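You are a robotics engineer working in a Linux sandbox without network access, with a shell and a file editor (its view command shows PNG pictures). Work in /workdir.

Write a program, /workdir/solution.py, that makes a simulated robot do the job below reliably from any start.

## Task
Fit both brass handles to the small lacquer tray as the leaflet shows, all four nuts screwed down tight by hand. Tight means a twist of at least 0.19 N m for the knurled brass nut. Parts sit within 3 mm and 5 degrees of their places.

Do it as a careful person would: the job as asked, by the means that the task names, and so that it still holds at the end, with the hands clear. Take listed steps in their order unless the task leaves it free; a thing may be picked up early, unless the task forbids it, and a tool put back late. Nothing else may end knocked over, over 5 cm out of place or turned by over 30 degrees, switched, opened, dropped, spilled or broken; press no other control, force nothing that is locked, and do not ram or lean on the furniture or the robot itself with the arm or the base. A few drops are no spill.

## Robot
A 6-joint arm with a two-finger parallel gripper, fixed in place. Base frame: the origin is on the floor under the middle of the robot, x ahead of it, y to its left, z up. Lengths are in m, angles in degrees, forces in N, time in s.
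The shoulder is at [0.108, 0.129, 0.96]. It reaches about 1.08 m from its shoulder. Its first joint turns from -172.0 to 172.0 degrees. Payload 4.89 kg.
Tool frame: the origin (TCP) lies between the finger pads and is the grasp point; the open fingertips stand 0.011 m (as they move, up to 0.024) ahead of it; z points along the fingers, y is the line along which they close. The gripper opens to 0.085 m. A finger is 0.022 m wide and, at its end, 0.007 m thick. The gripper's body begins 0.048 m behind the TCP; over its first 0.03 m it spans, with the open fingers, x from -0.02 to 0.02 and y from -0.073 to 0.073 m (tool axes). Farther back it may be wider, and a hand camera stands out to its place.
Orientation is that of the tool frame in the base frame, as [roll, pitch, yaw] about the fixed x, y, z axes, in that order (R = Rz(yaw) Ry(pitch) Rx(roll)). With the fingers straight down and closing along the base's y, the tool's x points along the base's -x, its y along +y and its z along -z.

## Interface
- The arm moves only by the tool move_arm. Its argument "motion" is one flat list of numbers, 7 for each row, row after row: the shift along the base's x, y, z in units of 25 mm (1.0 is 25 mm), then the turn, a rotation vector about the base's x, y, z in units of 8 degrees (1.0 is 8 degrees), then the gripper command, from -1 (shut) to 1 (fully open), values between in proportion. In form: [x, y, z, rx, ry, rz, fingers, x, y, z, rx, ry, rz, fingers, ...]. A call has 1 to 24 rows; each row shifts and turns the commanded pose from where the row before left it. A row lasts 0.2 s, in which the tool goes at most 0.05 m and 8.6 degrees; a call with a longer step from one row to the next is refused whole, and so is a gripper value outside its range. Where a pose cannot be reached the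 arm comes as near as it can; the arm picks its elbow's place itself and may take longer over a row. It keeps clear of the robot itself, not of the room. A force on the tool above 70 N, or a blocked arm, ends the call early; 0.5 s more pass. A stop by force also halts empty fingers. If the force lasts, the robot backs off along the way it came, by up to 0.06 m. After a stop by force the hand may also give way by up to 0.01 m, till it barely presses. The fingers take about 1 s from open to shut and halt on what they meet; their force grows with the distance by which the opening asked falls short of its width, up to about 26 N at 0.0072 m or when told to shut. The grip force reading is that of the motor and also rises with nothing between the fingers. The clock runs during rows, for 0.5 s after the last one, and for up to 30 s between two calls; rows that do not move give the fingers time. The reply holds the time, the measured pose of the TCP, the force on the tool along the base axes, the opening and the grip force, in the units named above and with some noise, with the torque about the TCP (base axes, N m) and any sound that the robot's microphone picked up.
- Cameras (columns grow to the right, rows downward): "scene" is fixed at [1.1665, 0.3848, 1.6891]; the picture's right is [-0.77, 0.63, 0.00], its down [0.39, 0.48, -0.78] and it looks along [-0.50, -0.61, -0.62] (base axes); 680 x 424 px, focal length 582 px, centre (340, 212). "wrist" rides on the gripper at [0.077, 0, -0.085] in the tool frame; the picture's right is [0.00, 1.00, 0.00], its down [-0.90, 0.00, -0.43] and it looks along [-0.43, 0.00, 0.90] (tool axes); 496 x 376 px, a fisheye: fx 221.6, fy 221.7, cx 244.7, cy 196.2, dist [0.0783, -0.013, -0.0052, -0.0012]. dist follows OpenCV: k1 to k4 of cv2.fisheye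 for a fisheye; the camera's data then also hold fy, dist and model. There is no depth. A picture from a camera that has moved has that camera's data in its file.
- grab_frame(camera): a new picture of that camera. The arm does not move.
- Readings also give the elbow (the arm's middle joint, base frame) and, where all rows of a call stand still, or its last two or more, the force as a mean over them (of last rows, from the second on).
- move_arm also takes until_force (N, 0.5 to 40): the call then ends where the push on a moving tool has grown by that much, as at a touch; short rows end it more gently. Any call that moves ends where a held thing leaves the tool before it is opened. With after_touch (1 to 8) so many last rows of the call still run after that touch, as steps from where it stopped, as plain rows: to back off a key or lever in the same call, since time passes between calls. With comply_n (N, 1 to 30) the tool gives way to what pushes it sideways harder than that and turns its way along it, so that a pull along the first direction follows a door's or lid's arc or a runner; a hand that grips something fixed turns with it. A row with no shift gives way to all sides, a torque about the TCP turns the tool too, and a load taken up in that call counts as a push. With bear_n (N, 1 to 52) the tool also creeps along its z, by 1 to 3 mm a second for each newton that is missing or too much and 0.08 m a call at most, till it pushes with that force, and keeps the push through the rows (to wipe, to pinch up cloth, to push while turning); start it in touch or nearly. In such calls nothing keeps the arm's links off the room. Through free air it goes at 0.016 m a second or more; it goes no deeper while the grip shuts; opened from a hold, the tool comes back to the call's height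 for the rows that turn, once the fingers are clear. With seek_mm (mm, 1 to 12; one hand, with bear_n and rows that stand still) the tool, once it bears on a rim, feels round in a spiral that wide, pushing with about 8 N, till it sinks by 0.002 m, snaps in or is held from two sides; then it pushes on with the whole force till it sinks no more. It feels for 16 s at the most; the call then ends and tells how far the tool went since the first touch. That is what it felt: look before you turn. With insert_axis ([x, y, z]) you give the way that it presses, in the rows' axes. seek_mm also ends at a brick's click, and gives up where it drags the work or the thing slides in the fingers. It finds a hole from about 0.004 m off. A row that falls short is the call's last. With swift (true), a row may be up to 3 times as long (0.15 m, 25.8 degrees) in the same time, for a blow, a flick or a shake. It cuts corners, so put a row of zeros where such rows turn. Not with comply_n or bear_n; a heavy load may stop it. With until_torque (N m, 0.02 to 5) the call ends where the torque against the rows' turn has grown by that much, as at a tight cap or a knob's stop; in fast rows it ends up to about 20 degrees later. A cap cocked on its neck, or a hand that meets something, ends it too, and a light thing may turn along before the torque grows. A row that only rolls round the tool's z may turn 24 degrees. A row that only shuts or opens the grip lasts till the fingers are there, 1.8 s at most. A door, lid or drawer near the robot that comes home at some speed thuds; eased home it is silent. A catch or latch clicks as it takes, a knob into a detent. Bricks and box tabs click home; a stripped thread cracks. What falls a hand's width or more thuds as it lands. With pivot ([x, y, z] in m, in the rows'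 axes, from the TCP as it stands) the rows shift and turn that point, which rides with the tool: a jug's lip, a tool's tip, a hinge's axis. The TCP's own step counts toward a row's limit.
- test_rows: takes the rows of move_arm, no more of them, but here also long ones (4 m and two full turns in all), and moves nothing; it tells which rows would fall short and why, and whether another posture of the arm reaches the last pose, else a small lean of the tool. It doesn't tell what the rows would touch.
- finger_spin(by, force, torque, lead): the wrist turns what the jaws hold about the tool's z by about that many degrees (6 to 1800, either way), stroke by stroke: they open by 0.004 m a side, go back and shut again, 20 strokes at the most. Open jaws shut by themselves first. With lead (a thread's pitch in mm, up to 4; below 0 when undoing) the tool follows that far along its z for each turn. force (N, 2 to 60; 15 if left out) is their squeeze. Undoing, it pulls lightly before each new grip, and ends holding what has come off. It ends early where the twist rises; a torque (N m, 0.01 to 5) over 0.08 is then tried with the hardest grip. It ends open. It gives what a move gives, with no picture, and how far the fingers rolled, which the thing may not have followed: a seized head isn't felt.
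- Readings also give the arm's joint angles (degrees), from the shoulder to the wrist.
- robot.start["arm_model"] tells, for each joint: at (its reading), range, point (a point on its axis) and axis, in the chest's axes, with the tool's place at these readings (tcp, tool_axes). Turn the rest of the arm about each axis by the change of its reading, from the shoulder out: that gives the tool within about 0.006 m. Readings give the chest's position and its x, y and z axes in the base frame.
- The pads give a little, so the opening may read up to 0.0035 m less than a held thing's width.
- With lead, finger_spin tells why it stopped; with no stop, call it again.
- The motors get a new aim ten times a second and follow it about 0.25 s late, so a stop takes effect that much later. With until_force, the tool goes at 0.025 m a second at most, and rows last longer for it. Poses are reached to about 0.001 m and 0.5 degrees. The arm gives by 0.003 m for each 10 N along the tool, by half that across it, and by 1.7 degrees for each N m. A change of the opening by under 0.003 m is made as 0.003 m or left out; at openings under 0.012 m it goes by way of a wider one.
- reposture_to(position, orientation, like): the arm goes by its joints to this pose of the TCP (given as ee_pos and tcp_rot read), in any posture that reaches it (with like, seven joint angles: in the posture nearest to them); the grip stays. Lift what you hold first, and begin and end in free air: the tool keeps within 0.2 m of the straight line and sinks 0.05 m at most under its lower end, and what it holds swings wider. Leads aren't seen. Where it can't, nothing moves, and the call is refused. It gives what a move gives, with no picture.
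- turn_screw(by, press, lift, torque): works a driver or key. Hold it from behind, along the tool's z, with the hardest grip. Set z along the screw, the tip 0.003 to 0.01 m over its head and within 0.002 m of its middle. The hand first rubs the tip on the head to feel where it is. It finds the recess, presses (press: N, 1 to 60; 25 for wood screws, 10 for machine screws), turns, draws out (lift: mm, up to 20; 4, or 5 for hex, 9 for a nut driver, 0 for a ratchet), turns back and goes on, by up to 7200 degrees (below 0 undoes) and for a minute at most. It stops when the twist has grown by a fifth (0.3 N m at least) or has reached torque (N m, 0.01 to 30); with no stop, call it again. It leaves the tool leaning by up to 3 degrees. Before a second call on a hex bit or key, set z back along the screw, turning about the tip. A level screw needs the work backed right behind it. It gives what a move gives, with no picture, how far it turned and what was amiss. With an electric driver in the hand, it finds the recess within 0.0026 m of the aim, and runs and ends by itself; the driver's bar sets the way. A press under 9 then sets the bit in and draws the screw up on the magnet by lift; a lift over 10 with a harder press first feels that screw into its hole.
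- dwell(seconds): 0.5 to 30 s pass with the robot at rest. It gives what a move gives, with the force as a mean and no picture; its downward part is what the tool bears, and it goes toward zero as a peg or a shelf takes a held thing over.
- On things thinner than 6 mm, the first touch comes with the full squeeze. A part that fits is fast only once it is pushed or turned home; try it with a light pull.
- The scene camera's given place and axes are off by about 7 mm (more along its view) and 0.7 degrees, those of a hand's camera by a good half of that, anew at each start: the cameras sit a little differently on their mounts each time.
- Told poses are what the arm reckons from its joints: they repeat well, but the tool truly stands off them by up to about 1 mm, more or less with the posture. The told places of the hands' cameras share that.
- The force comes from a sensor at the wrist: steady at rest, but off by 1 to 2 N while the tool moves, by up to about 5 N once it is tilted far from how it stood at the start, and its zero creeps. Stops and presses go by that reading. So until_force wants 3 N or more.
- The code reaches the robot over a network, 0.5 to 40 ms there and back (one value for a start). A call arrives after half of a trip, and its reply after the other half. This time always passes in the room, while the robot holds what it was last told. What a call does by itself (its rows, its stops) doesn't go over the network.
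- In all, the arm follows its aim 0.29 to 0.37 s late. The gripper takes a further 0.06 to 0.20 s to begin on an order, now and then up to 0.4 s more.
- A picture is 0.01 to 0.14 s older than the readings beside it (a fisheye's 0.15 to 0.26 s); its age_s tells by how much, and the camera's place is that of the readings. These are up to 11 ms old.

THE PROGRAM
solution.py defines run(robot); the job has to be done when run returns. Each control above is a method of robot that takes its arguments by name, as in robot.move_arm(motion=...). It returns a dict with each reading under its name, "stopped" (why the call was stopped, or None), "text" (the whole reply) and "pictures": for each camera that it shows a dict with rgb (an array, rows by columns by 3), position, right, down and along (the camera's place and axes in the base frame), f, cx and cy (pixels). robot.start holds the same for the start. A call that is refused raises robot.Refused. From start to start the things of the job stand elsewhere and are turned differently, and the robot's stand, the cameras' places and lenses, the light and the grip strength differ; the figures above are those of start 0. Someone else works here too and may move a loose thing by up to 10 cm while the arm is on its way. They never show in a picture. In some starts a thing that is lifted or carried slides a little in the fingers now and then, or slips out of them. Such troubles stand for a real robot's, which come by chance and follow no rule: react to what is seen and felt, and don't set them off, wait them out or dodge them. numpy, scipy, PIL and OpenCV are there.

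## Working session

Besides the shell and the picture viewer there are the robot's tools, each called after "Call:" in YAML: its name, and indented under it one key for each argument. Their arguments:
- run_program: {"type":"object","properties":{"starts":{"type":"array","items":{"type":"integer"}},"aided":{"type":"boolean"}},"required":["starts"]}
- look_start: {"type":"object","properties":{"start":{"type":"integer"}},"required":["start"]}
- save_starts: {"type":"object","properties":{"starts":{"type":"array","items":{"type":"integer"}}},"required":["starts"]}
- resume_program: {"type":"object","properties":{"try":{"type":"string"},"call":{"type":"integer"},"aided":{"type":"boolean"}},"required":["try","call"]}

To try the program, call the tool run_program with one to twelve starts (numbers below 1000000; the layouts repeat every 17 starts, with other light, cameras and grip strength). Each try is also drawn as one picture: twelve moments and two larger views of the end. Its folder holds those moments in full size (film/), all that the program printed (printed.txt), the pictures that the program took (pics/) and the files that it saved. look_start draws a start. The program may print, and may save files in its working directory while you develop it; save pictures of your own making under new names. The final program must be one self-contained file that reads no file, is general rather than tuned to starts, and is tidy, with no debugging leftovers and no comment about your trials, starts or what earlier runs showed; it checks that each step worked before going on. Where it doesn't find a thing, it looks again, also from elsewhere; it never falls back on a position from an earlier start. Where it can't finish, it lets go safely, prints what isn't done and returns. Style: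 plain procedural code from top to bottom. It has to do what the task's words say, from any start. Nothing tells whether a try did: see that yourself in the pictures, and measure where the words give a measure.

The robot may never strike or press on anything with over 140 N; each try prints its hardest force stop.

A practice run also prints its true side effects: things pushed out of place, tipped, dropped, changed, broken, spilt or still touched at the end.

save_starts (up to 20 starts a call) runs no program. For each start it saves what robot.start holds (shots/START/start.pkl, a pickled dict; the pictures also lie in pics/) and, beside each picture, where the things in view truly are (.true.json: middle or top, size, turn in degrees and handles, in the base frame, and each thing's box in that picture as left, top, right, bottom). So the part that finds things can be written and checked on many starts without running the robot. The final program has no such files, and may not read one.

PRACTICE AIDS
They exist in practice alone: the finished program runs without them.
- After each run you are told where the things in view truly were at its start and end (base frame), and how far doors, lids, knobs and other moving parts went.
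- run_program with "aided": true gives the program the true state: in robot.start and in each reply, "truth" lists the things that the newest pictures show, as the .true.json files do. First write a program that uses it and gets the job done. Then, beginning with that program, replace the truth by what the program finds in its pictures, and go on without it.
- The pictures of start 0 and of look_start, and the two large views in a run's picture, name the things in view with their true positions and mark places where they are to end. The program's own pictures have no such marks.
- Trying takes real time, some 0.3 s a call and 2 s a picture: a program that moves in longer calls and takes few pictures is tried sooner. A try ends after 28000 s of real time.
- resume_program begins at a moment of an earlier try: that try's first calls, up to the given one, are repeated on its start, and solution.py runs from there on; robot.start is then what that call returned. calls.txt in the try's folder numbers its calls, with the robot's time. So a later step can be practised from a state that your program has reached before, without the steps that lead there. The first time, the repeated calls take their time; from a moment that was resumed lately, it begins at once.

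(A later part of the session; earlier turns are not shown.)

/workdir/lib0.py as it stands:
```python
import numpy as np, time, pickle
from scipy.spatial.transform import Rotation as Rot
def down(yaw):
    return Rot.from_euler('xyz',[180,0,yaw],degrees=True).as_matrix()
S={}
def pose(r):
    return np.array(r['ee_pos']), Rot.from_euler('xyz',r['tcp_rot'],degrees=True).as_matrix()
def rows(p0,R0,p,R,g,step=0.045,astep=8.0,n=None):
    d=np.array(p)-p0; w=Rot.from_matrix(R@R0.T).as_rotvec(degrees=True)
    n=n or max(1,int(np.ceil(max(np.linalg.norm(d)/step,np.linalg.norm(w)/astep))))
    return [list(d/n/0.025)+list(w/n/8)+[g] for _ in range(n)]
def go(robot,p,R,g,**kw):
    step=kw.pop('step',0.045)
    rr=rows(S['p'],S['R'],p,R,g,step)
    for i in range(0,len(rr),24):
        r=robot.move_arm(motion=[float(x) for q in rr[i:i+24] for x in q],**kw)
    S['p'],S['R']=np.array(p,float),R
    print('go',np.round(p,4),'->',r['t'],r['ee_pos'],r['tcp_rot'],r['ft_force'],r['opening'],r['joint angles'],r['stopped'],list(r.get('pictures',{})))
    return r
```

Call:
run_program:
  starts: [0]
  aided: true

```text
start 0: the program ran to its end; ended at 14 s after 11 calls; force stops 0; side effects: none; picture: runs/002_start0/film.png
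truly, at the start (base frame, m): small lacquer tray middle [0.326, -0.442, 0.809], turned -175.0 degrees; brass post middle [0.737, -0.47, 0.788], turned 90.0 degrees; brass post middle [0.737, -0.279, 0.768], turned 5.0 degrees; brass post middle [0.716, -0.389, 0.788], turned 35.0 degrees; brass post middle [0.701, -0.477, 0.788], turned 56.0 degrees; brass handle bar middle [0.655, -0.432, 0.783], turned 180.0 degrees; brass handle bar middle [0.601, -0.432, 0.783], turned 180.0 degrees; knurled brass nut middle [0.801, -0.303, 0.775], turned 25.0 degrees; knurled brass nut middle [0.768, -0.403, 0.78], turned 0.0 degrees; knurled brass nut middle [0.806, -0.471, 0.775], turned -157.0 degrees; knurled brass nut middle [0.768, -0.519, 0.78], turned 0.0 degrees
truly, at the end (base frame, m): small lacquer tray middle [0.326, -0.442, 0.809], turned -175.0 degrees; brass post middle [0.737, -0.47, 0.788], turned 90.0 degrees; brass post middle [0.737, -0.279, 0.768], turned 5.0 degrees; brass post middle [0.716, -0.389, 0.788], turned 35.0 degrees; brass post middle [0.701, -0.477, 0.788], turned 56.0 degrees; brass handle bar middle [0.655, -0.432, 0.783], turned 180.0 degrees; brass handle bar middle [0.601, -0.432, 0.783], turned 180.0 degrees; knurled brass nut middle [0.801, -0.303, 0.775], turned 25.0 degrees; knurled brass nut middle [0.768, -0.403, 0.78], turned 0.0 degrees; knurled brass nut middle [0.806, -0.471, 0.775], turned -157.0 degrees; knurled brass nut middle [0.768, -0.519, 0.78], turned 0.0 degrees; tray leaflet middle [0.377, -0.696, 0.893], turned -180.0 degrees; remote power key middle [0.672, -0.6, 0.784], slid to -0.0 (shut 0.0, open 0.002); handle parts board middle [0.685, -0.432, 0.77], turned 180.0 degrees; yellow tulip middle [0.376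, -0.858, 0.768], turned 5.0 degrees; television remote middle [0.68, -0.669, 0.772], turned 90.0 degrees
truly, parts that move: left table drawer slides from 0 (shut) to 330 (open) mm: 0 at the start, 0 to 0 on the way, 0 at the end; remote power key slides from 0 (shut) to 2 (open) mm: -0 at the start, -0 to -0 on the way, -0 at the end
0.048, 0.024], 'yaw': 90.0, 'tilt': 0, 'foot_top_z': [0.76, 0.784]}, {'name': 'sponge', 'centre': [0.8, -0.65, 0.776], 'corners': [[0.83, -0.605, 0.789], [0.77, -0.605, 0.763], [0.77, -0.695, 0.763], [0.83, -0.695, 0.763]], 'top_z': 0.792}, {'name': 'left table drawer', 'centre': [0.7, -0.46, 0.65], 'handles': [[0.7, -0.26, 0.667]], 'moves': 'slides', 'axis': [0.0, 1.0, 0.0], 'now': 0.0, 'shut_open': [0.0, 0.33]}, {'name': 'tray leaflet', 'centre': [0.377, -0.696, 0.893], 'size': [0.42, 0.193, 0.265], 'yaw': -180.0, 'tilt': 0, 'foot_top_z': [0.76, 1.025]}]
grab 0.5331439971923828 taken {'position': array([ 0.6598, -0.3427,  1.1352]), 'right': array([1.    , 0.0022, 0.0029]), 'down': array([ 7.000e-04, -9.028e-01,  4.300e-01]), 'along': array([ 0.0036, -0.43  , -0.9028]), 'f': 221.6, 'cx': 244.7, 'cy': 196.2, 'fy': 221.7, 'dist': array([ 0.0783, -0.013 , -0.0052, -0.0012]), 'model': 'fisheye', 'age_s': 0.194}
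go [ 0.72 -0.42  0.9 ] -> 4.7 [0.7195, -0.4201, 0.9003] [-179.9, -0.1, 90.1] [0.3, 0.1, 0.0] 0.0853 [-42.4, 44.5, 0.0, 63.5, 107.9, 90.0, 47.5] None []
go [ 0.77 -0.42  0.84] -> 5.8 [0.77, -0.4193, 0.8401] [-179.9, 0.0, 90.1] [0.2, -0.4, 0.4] 0.0853 [-39.9, 53.9, 0.0, 55.2, 109.0, 90.0, 50.0] None []
go [ 0.79 -0.33  0.83] -> 7.2 [0.7899, -0.3295, 0.8308] [179.9, 0.0, 90.1] [0.5, -0.2, 0.2] 0.0853 [-33.9, 50.8, 0.0, 62.6, 113.5, 90.0, 55.9] None []
go [ 0.63 -0.36  0.84] -> 8.8 [0.6293, -0.3597, 0.8406] [179.8, 0.0, 90.1] [0.3, -0.1, -0.5] 0.0853 [-43.8, 34.5, 0.0, 91.1, 125.7, 89.9, 46.1] None []
go [ 0.48 -0.33  0.92] -> 10.2 [0.4797, -0.3299, 0.921] [179.7, 0.1, 90.1] [0.7, -0.4, 0.9] 0.0853 [-52.8, 11.8, 0.0, 111.3, 123.3, 89.8, 37.1] None []
go [ 0.48 -0.36  0.88] -> 11.2 [0.4797, -0.3597, 0.881] [180.0, -0.1, 90.1] [0.2, -0.5, 0.5] 0.0853 [-54.7, 17.5, 0.0, 110.6, 128.1, 89.9, 35.2] None []
go [ 0.33 -0.45  1.  ] -> 12.9 [0.3294, -0.4502, 1.0012] [179.8, 0.0, 90.1] [0.3, -0.6, 0.0] 0.0853 [-74.0, 5.5, 0.0, 105.4, 110.9, 89.8, 15.9] None []
go [ 0.33 -0.5   1.  ] -> 13.9 [0.3298, -0.4998, 1.0009] [-179.9, -0.2, 90.1] [0.1, -0.4, 0.0] 0.0281 [-75.2, 11.4, 0.0, 98.4, 109.7, 90.1, 14.6] None []
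grab 0.5451035499572754 taken {'position': array([ 0.3303, -0.4231,  1.0854]), 'right': array([ 1.    ,  0.0021, -0.0014]), 'down': array([ 0.0025, -0.9042,  0.427 ]), 'along': array([-4.000e-04, -4.270e-01, -9.042e-01]), 'f': 221.6, 'cx': 244.7, 'cy': 196.2, 'fy': 221.7, 'dist': array([ 0.0783, -0.013 , -0.0052, -0.0012]), 'model': 'fisheye', 'age_s': 0.181}
```

```bash
cd /workdir; ls -R runs; cat runs/002_start0/calls.txt; head -c 3500 runs/002_start0/printed.txt
```

```text
runs:
002_start0

runs/002_start0:
calls.txt
film
film.png
pics
printed.txt
solution.py

runs/002_start0/film:
00_0s.png
01_0s.png
02_6s.png
03_6s.png
04_6s.png
05_6s.png
06_11s.png
07_11s.png
08_11s.png
09_11s.png
10_14s.png
11_14s.png

runs/002_start0/pics:
000_scene.json
000_scene.png
000_wrist.json
000_wrist.png
002_wrist.json
002_wrist.png
013_wrist.json
013_wrist.png
1 3.3 s move_arm
2 3.3 s grab_frame
3 4.7 s move_arm
4 5.8 s move_arm
5 7.2 s move_arm
6 8.8 s move_arm
7 10.2 s move_arm
8 11.2 s move_arm
9 12.9 s move_arm
10 13.9 s move_arm
11 13.9 s grab_frame
[{'name': 'small lacquer tray', 'centre': [0.326, -0.442, 0.809], 'size': [0.36, 0.24, 0.098], 'yaw': -175.0, 'tilt': 0, 'foot_top_z': [0.76, 0.858]}, {'name': 'brass post', 'centre': [0.737, -0.47, 0.788], 'size': [0.018, 0.018, 0.04], 'yaw': 90.0, 'tilt': 0, 'foot_top_z': [0.768, 0.808]}, {'name': 'brass post', 'centre': [0.737, -0.279, 0.768], 'size': [0.018, 0.018, 0.04], 'yaw': 5.0, 'tilt': 90, 'foot_top_z': [0.757, 0.78]}, {'name': 'brass post', 'centre': [0.716, -0.389, 0.788], 'size': [0.018, 0.018, 0.04], 'yaw': 35.0, 'tilt': 0, 'foot_top_z': [0.768, 0.808]}, {'name': 'brass post', 'centre': [0.701, -0.477, 0.788], 'size': [0.018, 0.018, 0.04], 'yaw': 56.0, 'tilt': 0, 'foot_top_z': [0.768, 0.808]}, {'name': 'brass handle bar',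 'centre': [0.655, -0.432, 0.783], 'size': [0.018, 0.23, 0.01], 'yaw': 180.0, 'tilt': 0, 'foot_top_z': [0.778, 0.788]}, {'name': 'brass handle bar', 'centre': [0.601, -0.432, 0.783], 'size': [0.018, 0.23, 0.01], 'yaw': 180.0, 'tilt': 0, 'foot_top_z': [0.778, 0.788]}, {'name': 'knurled brass nut', 'centre': [0.801, -0.303, 0.775], 'size': [0.026, 0.026, 0.024], 'yaw': 25.0, 'tilt': 23, 'foot_top_z': [0.758, 0.792]}, {'name': 'knurled brass nut', 'centre': [0.768, -0.403, 0.78], 'size': [0.026, 0.026, 0.024], 'yaw': 0.0, 'tilt': 0, 'foot_top_z': [0.768, 0.791]}, {'name': 'knurled brass nut', 'centre': [0.806, -0.471, 0.775], 'size': [0.026, 0.026, 0.024], 'yaw': -157.0, 'tilt': 24, 'foot_top_z': [0.758, 0.793]}, {'name': 'knurled brass nut', 'centre': [0.768, -0.519, 0.78], 'size': [0.026, 0.026, 0.024], 'yaw': 0.0, 'tilt': 0, 'foot_top_z': [0.768, 0.791]}]
['Refused', 'start']
go [ 0.66 -0.42  1.05] -> 3.3 [0.6597, -0.4197, 1.0508] [179.9, 0.0, 90.1] [-0.1, -0.6, 0.3] 0.0853 [-45.5, 32.5, 0.0, 61.3, 93.9, 90.0, 44.3] None []
t: 3.3
ee_pos: [0.6597, -0.4197, 1.0508]
tcp_rot: [179.9, 0.0, 90.1]
ft_force: [-0.1, -0.6, 0.3]
ft_torque: [0.09, -0.01, 0.01]
opening: 0.0853
grasp_force: 0.0
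joint angles: [-45.5, 32.5, 0.0, 61.3, 93.9, 90.0, 44.3]
elbow: [0.225, -0.1583, 1.319]
joints allow a turn about the tool's z of: [130.0, -220.0]
chest position: [-0.0001, 0.0001, 0.9598]
chest axes: [[1.0, -0.0001, 0.0], [0.0001, 1.0, 0.0], [0.0, 0.0, 1.0]]
dict_keys(['stopped', 'text', 't', 'ee_pos', 'tcp_rot', 'ft_force', 'ft_torque', 'opening', 'grasp_force', 'joint angles', 'elbow', "joints allow a turn about the tool's z of", 'chest position', 'chest axes', 'truth', 'pictures']) 2.4608511924743652
[{'name': 'small lacquer tray', 'centre': [0.326, -0.442, 0.809], 'size': [0.36, 0.24, 0.098], 'yaw': -175.0, 'tilt': 0, 'foot_top_z': [0.76, 0.858]}, {'name': 'brass post', 'centre': [0.737, -0.47, 0.788], 'size': [0.018, 0.018, 0.04], 'yaw': 90.0, 'tilt': 0, 'foot_top_z': [0.768, 0.808]}, {'name': 'brass post', 'centre': [0.737, -0.279, 0.768], 'size': [0.018, 0.018, 0.04], 'yaw': 5.0, 'tilt': 90, 'foot_top_z': [0.757, 0.78]}, {'name': 'brass post', 'centre': [0.716, -0.389, 0.788], 'size': [0.018, 0.018, 0.04], 'yaw': 35.0, 'tilt': 0, 'foot_top_z': [0.768, 0.808]}, {'name': 'brass post', 'centre': [0.701, -0.477, 0.788], 'size': [0.018, 0.018, 0.04], 'yaw': 56.0, 'tilt': 0, 'foot_top_z': [0.768, 0.808]}, {'name': 'brass handle bar', 'centre': [0.655, -0.432, 0.783], 'size': [0.018, 0.23, 0.01], 'yaw': 180.0, 'tilt': 0, 'foot_top_z': [0.778, 0.788]}, {'name': 'brass handle bar', 'centre': [0.601, -0.432, 0.783], 'size': [0.018, 0.23, 0.01], 'yaw': 180.0, 'tilt': 0, 'foot_top_z': [0.778, 0.788]}, {'name': 'knurled brass nut', '
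```

View /workdir/runs/002_start0/film.png

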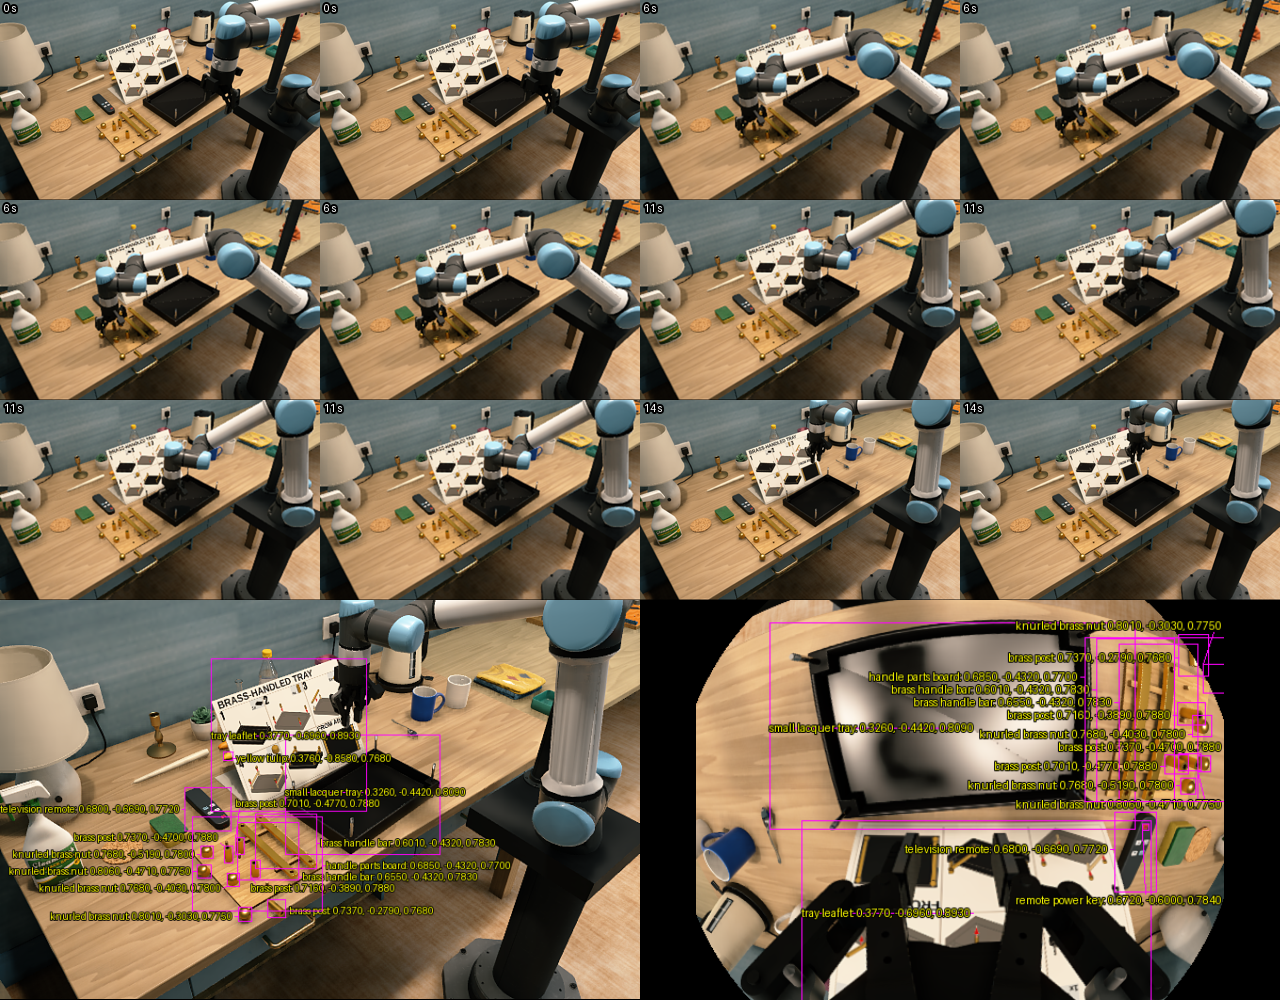

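```bash
cd /workdir; cat lib0.py > solution.py; cat >> solution.py <<'EOF'
def run(robot):
    S['p'],S['R']=pose(robot.start)
    def snap():
        r=robot.dwell(seconds=0.5)
        print('   dwell',r['ee_pos'],r['tcp_rot'],r['ft_force'],r['ft_torque'])
        r=robot.grab_frame(camera='wrist')
    for p,y in [([0.66,-0.42,1.05],90),([0.72,-0.42,0.90],90),([0.77,-0.42,0.84],90),([0.79,-0.33,0.83],90),([0.63,-0.36,0.84],90),([0.48,-0.33,0.92],90),([0.48,-0.35,0.88],90),([0.48,-0.53,0.88],90),([0.33,-0.45,1.0],90),([0.33,-0.45,1.1],90),([0.37,-0.55,1.05],90)]:
        r=go(robot,p,down(y),1); snap()
EOF
```

```text
(no output)
```

Call:
run_program:
  starts: [0]

```text
start 0: the program ran to its end; ended at 31 s after 33 calls; force stops 0; side effects: none; picture: runs/003_start0/film.png
truly, at the start (base frame, m): small lacquer tray middle [0.326, -0.442, 0.809], turned -175.0 degrees; brass post middle [0.737, -0.47, 0.788], turned 90.0 degrees; brass post middle [0.737, -0.279, 0.768], turned 5.0 degrees; brass post middle [0.716, -0.389, 0.788], turned 35.0 degrees; brass post middle [0.701, -0.477, 0.788], turned 56.0 degrees; brass handle bar middle [0.655, -0.432, 0.783], turned 180.0 degrees; brass handle bar middle [0.601, -0.432, 0.783], turned 180.0 degrees; knurled brass nut middle [0.801, -0.303, 0.775], turned 25.0 degrees; knurled brass nut middle [0.768, -0.403, 0.78], turned 0.0 degrees; knurled brass nut middle [0.806, -0.471, 0.775], turned -157.0 degrees; knurled brass nut middle [0.768, -0.519, 0.78], turned 0.0 degrees
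truly, at the end (base frame, m): small lacquer tray middle [0.326, -0.442, 0.809], turned -175.0 degrees; brass post middle [0.737, -0.47, 0.788], turned 90.0 degrees; brass post middle [0.737, -0.279, 0.768], turned 5.0 degrees; brass post middle [0.716, -0.389, 0.788], turned 35.0 degrees; brass post middle [0.701, -0.477, 0.788], turned 56.0 degrees; brass handle bar middle [0.655, -0.432, 0.783], turned 180.0 degrees; brass handle bar middle [0.601, -0.432, 0.783], turned 180.0 degrees; knurled brass nut middle [0.801, -0.303, 0.775], turned 25.0 degrees; knurled brass nut middle [0.768, -0.403, 0.78], turned 0.0 degrees; knurled brass nut middle [0.806, -0.471, 0.775], turned -157.0 degrees; knurled brass nut middle [0.768, -0.519, 0.78], turned 0.0 degrees; tray leaflet middle [0.377, -0.696, 0.893], turned -180.0 degrees; yellow tulip middle [0.376, -0.858, 0.768], turned 5.0 degrees; television remote middle [0.68, -0.669, 0.772], turned 90.0 degrees; handle parts board middle [0.685, -0.432, 0.77], turned 180.0 degrees
truly, parts that move: left table drawer slides from 0 (shut) to 330 (open) mm: 0 at the start, 0 to 0 on the way, 0 at the end; remote power key slides from 0 (shut) to 2 (open) mm: -0 at the start, -0 to -0 on the way, -0 at the end; remote channel key slides from 0 (shut) to 2 (open) mm: -0 at the start, -0 to -0 on the way, -0 at the end; remote louder key slides from 0 (shut) to 2 (open) mm: -0 at the start, -0 to -0 on the way, -0 at the end; remote quieter key slides from 0 (shut) to 2 (open) mm: -0 at the start, -0 to -0 on the way, -0 at the end
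[]
   dwell [0.6599, -0.4196, 1.0507] [179.8, 0.0, 90.2] [-0.1, -0.8, 0.0] [0.11, 0.0, 0.02]
go [ 0.72 -0.42  0.9 ] -> 7.3 [0.7197, -0.4203, 0.9008] [179.8, 0.0, 90.2] [0.6, 0.0, -0.4] 0.0853 [-42.4, 44.3, 0.0, 63.7, 108.2, 89.8, 47.4] None []
   dwell [0.7197, -0.4201, 0.901] [179.7, 0.0, 90.2] [0.7, -0.2, -0.1] [0.02, 0.11, 0.02]
go [ 0.77 -0.42  0.84] -> 9.4 [0.7695, -0.4199, 0.8405] [179.9, 0.0, 90.2] [0.9, -0.4, -0.2] 0.0853 [-40.0, 53.8, 0.0, 55.3, 109.2, 89.9, 49.8] None []
   dwell [0.7693, -0.4201, 0.8409] [179.7, 0.0, 90.2] [0.4, -0.1, 0.1] [-0.01, 0.06, 0.0]
go [ 0.79 -0.33  0.83] -> 11.6 [0.79, -0.33, 0.8312] [179.8, 0.1, 90.2] [0.5, 0.1, 0.3] 0.0853 [-34.0, 50.8, 0.0, 62.7, 113.7, 90.0, 55.8] None []
   dwell [0.7901, -0.33, 0.8312] [179.7, 0.0, 90.2] [0.2, -0.3, 0.1] [0.03, 0.01, -0.01]
go [ 0.63 -0.36  0.84] -> 14.1 [0.6295, -0.36, 0.8411] [179.6, 0.0, 90.2] [0.7, 0.3, -0.3] 0.0853 [-43.9, 34.4, 0.0, 91.2, 125.9, 89.7, 45.9] None []
   dwell [0.6296, -0.3599, 0.8413] [179.8, 0.0, 90.2] [0.3, 0.4, 0.0] [-0.06, 0.06, 0.01]
go [ 0.48 -0.33  0.92] -> 16.6 [0.4798, -0.3303, 0.9218] [179.5, 0.1, 90.2] [0.6, -0.1, 0.1] 0.0853 [-52.9, 11.7, 0.0, 111.3, 123.3, 89.7, 36.9] None []
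   dwell [0.48, -0.3303, 0.9214] [179.8, 0.0, 90.2] [0.5, -0.3, -0.2] [0.05, 0.05, 0.01]
go [ 0.48 -0.35  0.88] -> 18.5 [0.4795, -0.3502, 0.8812] [179.8, -0.1, 90.2] [0.4, 0.0, 0.1] 0.0853 [-54.1, 16.7, 0.0, 111.8, 128.5, 89.8, 35.6] None []
   dwell [0.4793, -0.3499, 0.8812] [179.7, 0.0, 90.2] [0.5, -0.2, 0.1] [0.04, 0.08, 0.03]
go [ 0.48 -0.53  0.88] -> 22.1 [0.4805, -0.5291, 0.881] [179.8, 0.0, 90.2] [0.2, 0.1, -0.2] 0.0853 [-63.0, 31.8, 0.0, 88.7, 120.5, 89.8, 26.7] None []
   dwell [0.4804, -0.5292, 0.881] [179.8, 0.0, 90.2] [0.0, 0.0, -0.2] [-0.02, 0.0, 0.02]
go [ 0.33 -0.45  1.  ] -> 25.6 [0.3298, -0.4503, 1.001] [179.8, 0.0, 90.2] [0.5, -0.5, 0.1] 0.0853 [-74.0, 5.5, 0.0, 105.5, 111.0, 89.8, 15.8] None []
   dwell [0.3299, -0.4502, 1.0009] [179.8, 0.0, 90.2] [0.7, 0.0, 0.1] [0.0, 0.1, -0.01]
go [ 0.33 -0.45  1.1 ] -> 27.9 [0.3297, -0.4501, 1.1013] [179.7, 0.1, 90.2] [0.5, -0.1, -0.6] 0.0853 [-74.0, 2.3, 0.0, 93.8, 96.2, 89.8, 15.8] None []
   dwell [0.3298, -0.4501, 1.1008] [179.8, 0.0, 90.2] [0.7, -0.1, -0.4] [0.0, 0.11, 0.0]
go [ 0.37 -0.55  1.05] -> 30.2 [0.3699, -0.5495, 1.0503] [179.9, -0.2, 90.2] [0.3, 0.0, -0.3] 0.0853 [-72.9, 18.0, 0.0, 82.5, 100.4, 89.8, 16.9] None []
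   dwell [0.3699, -0.5493, 1.0508] [179.8, 0.0, 90.2] [0.5, 0.1, -0.5] [-0.04, 0.07, 0.01]
```

```bash
cd /workdir; ls runs/003_start0/pics/*.png; cat > mont.py <<'EOF'
import sys,cv2,numpy as np,glob
# usage: mont.py out scale cols files...
out,sc,cols=sys.argv[1],float(sys.argv[2]),int(sys.argv[3])
fs=sys.argv[4:]
ims=[]
for f in fs:
    im=cv2.resize(cv2.imread(f),None,fx=sc,fy=sc,interpolation=cv2.INTER_CUBIC if sc>1 else cv2.INTER_AREA)
    cv2.putText(im,f.split('/')[-1][:-4],(5,15),0,0.5,(0,255,255),1)
    ims.append(im)
h=max(i.shape[0] for i in ims);w=max(i.shape[1] for i in ims)
ims=[cv2.copyMakeBorder(i,0,h-i.shape[0],0,w-i.shape[1],0) for i in ims]
while len(ims)%cols: ims.append(ims[0]*0)
cv2.imwrite(out,np.vstack([np.hstack(ims[i:i+cols]) for i in range(0,len(ims),cols)]))
EOF
f=($(ls runs/003_start0/pics/*wrist.png)); python3 mont.py a.png 2 2 ${f[@]:1:4}; python3 mont.py b.png 2 2 ${f[@]:5:4};python3 mont.py c.png 2 2 ${f[@]:9:4}
```

```text
runs/003_start0/pics/000_scene.png
runs/003_start0/pics/000_wrist.png
runs/003_start0/pics/003_wrist.png
runs/003_start0/pics/007_wrist.png
runs/003_start0/pics/010_wrist.png
runs/003_start0/pics/014_wrist.png
runs/003_start0/pics/017_wrist.png
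runs/003_start0/pics/020_wrist.png
runs/003_start0/pics/024_wrist.png
runs/003_start0/pics/027_wrist.png
runs/003_start0/pics/031_wrist.png
runs/003_start0/pics/034_wrist.png
runs/003_start0/pics/038_wrist.png
```

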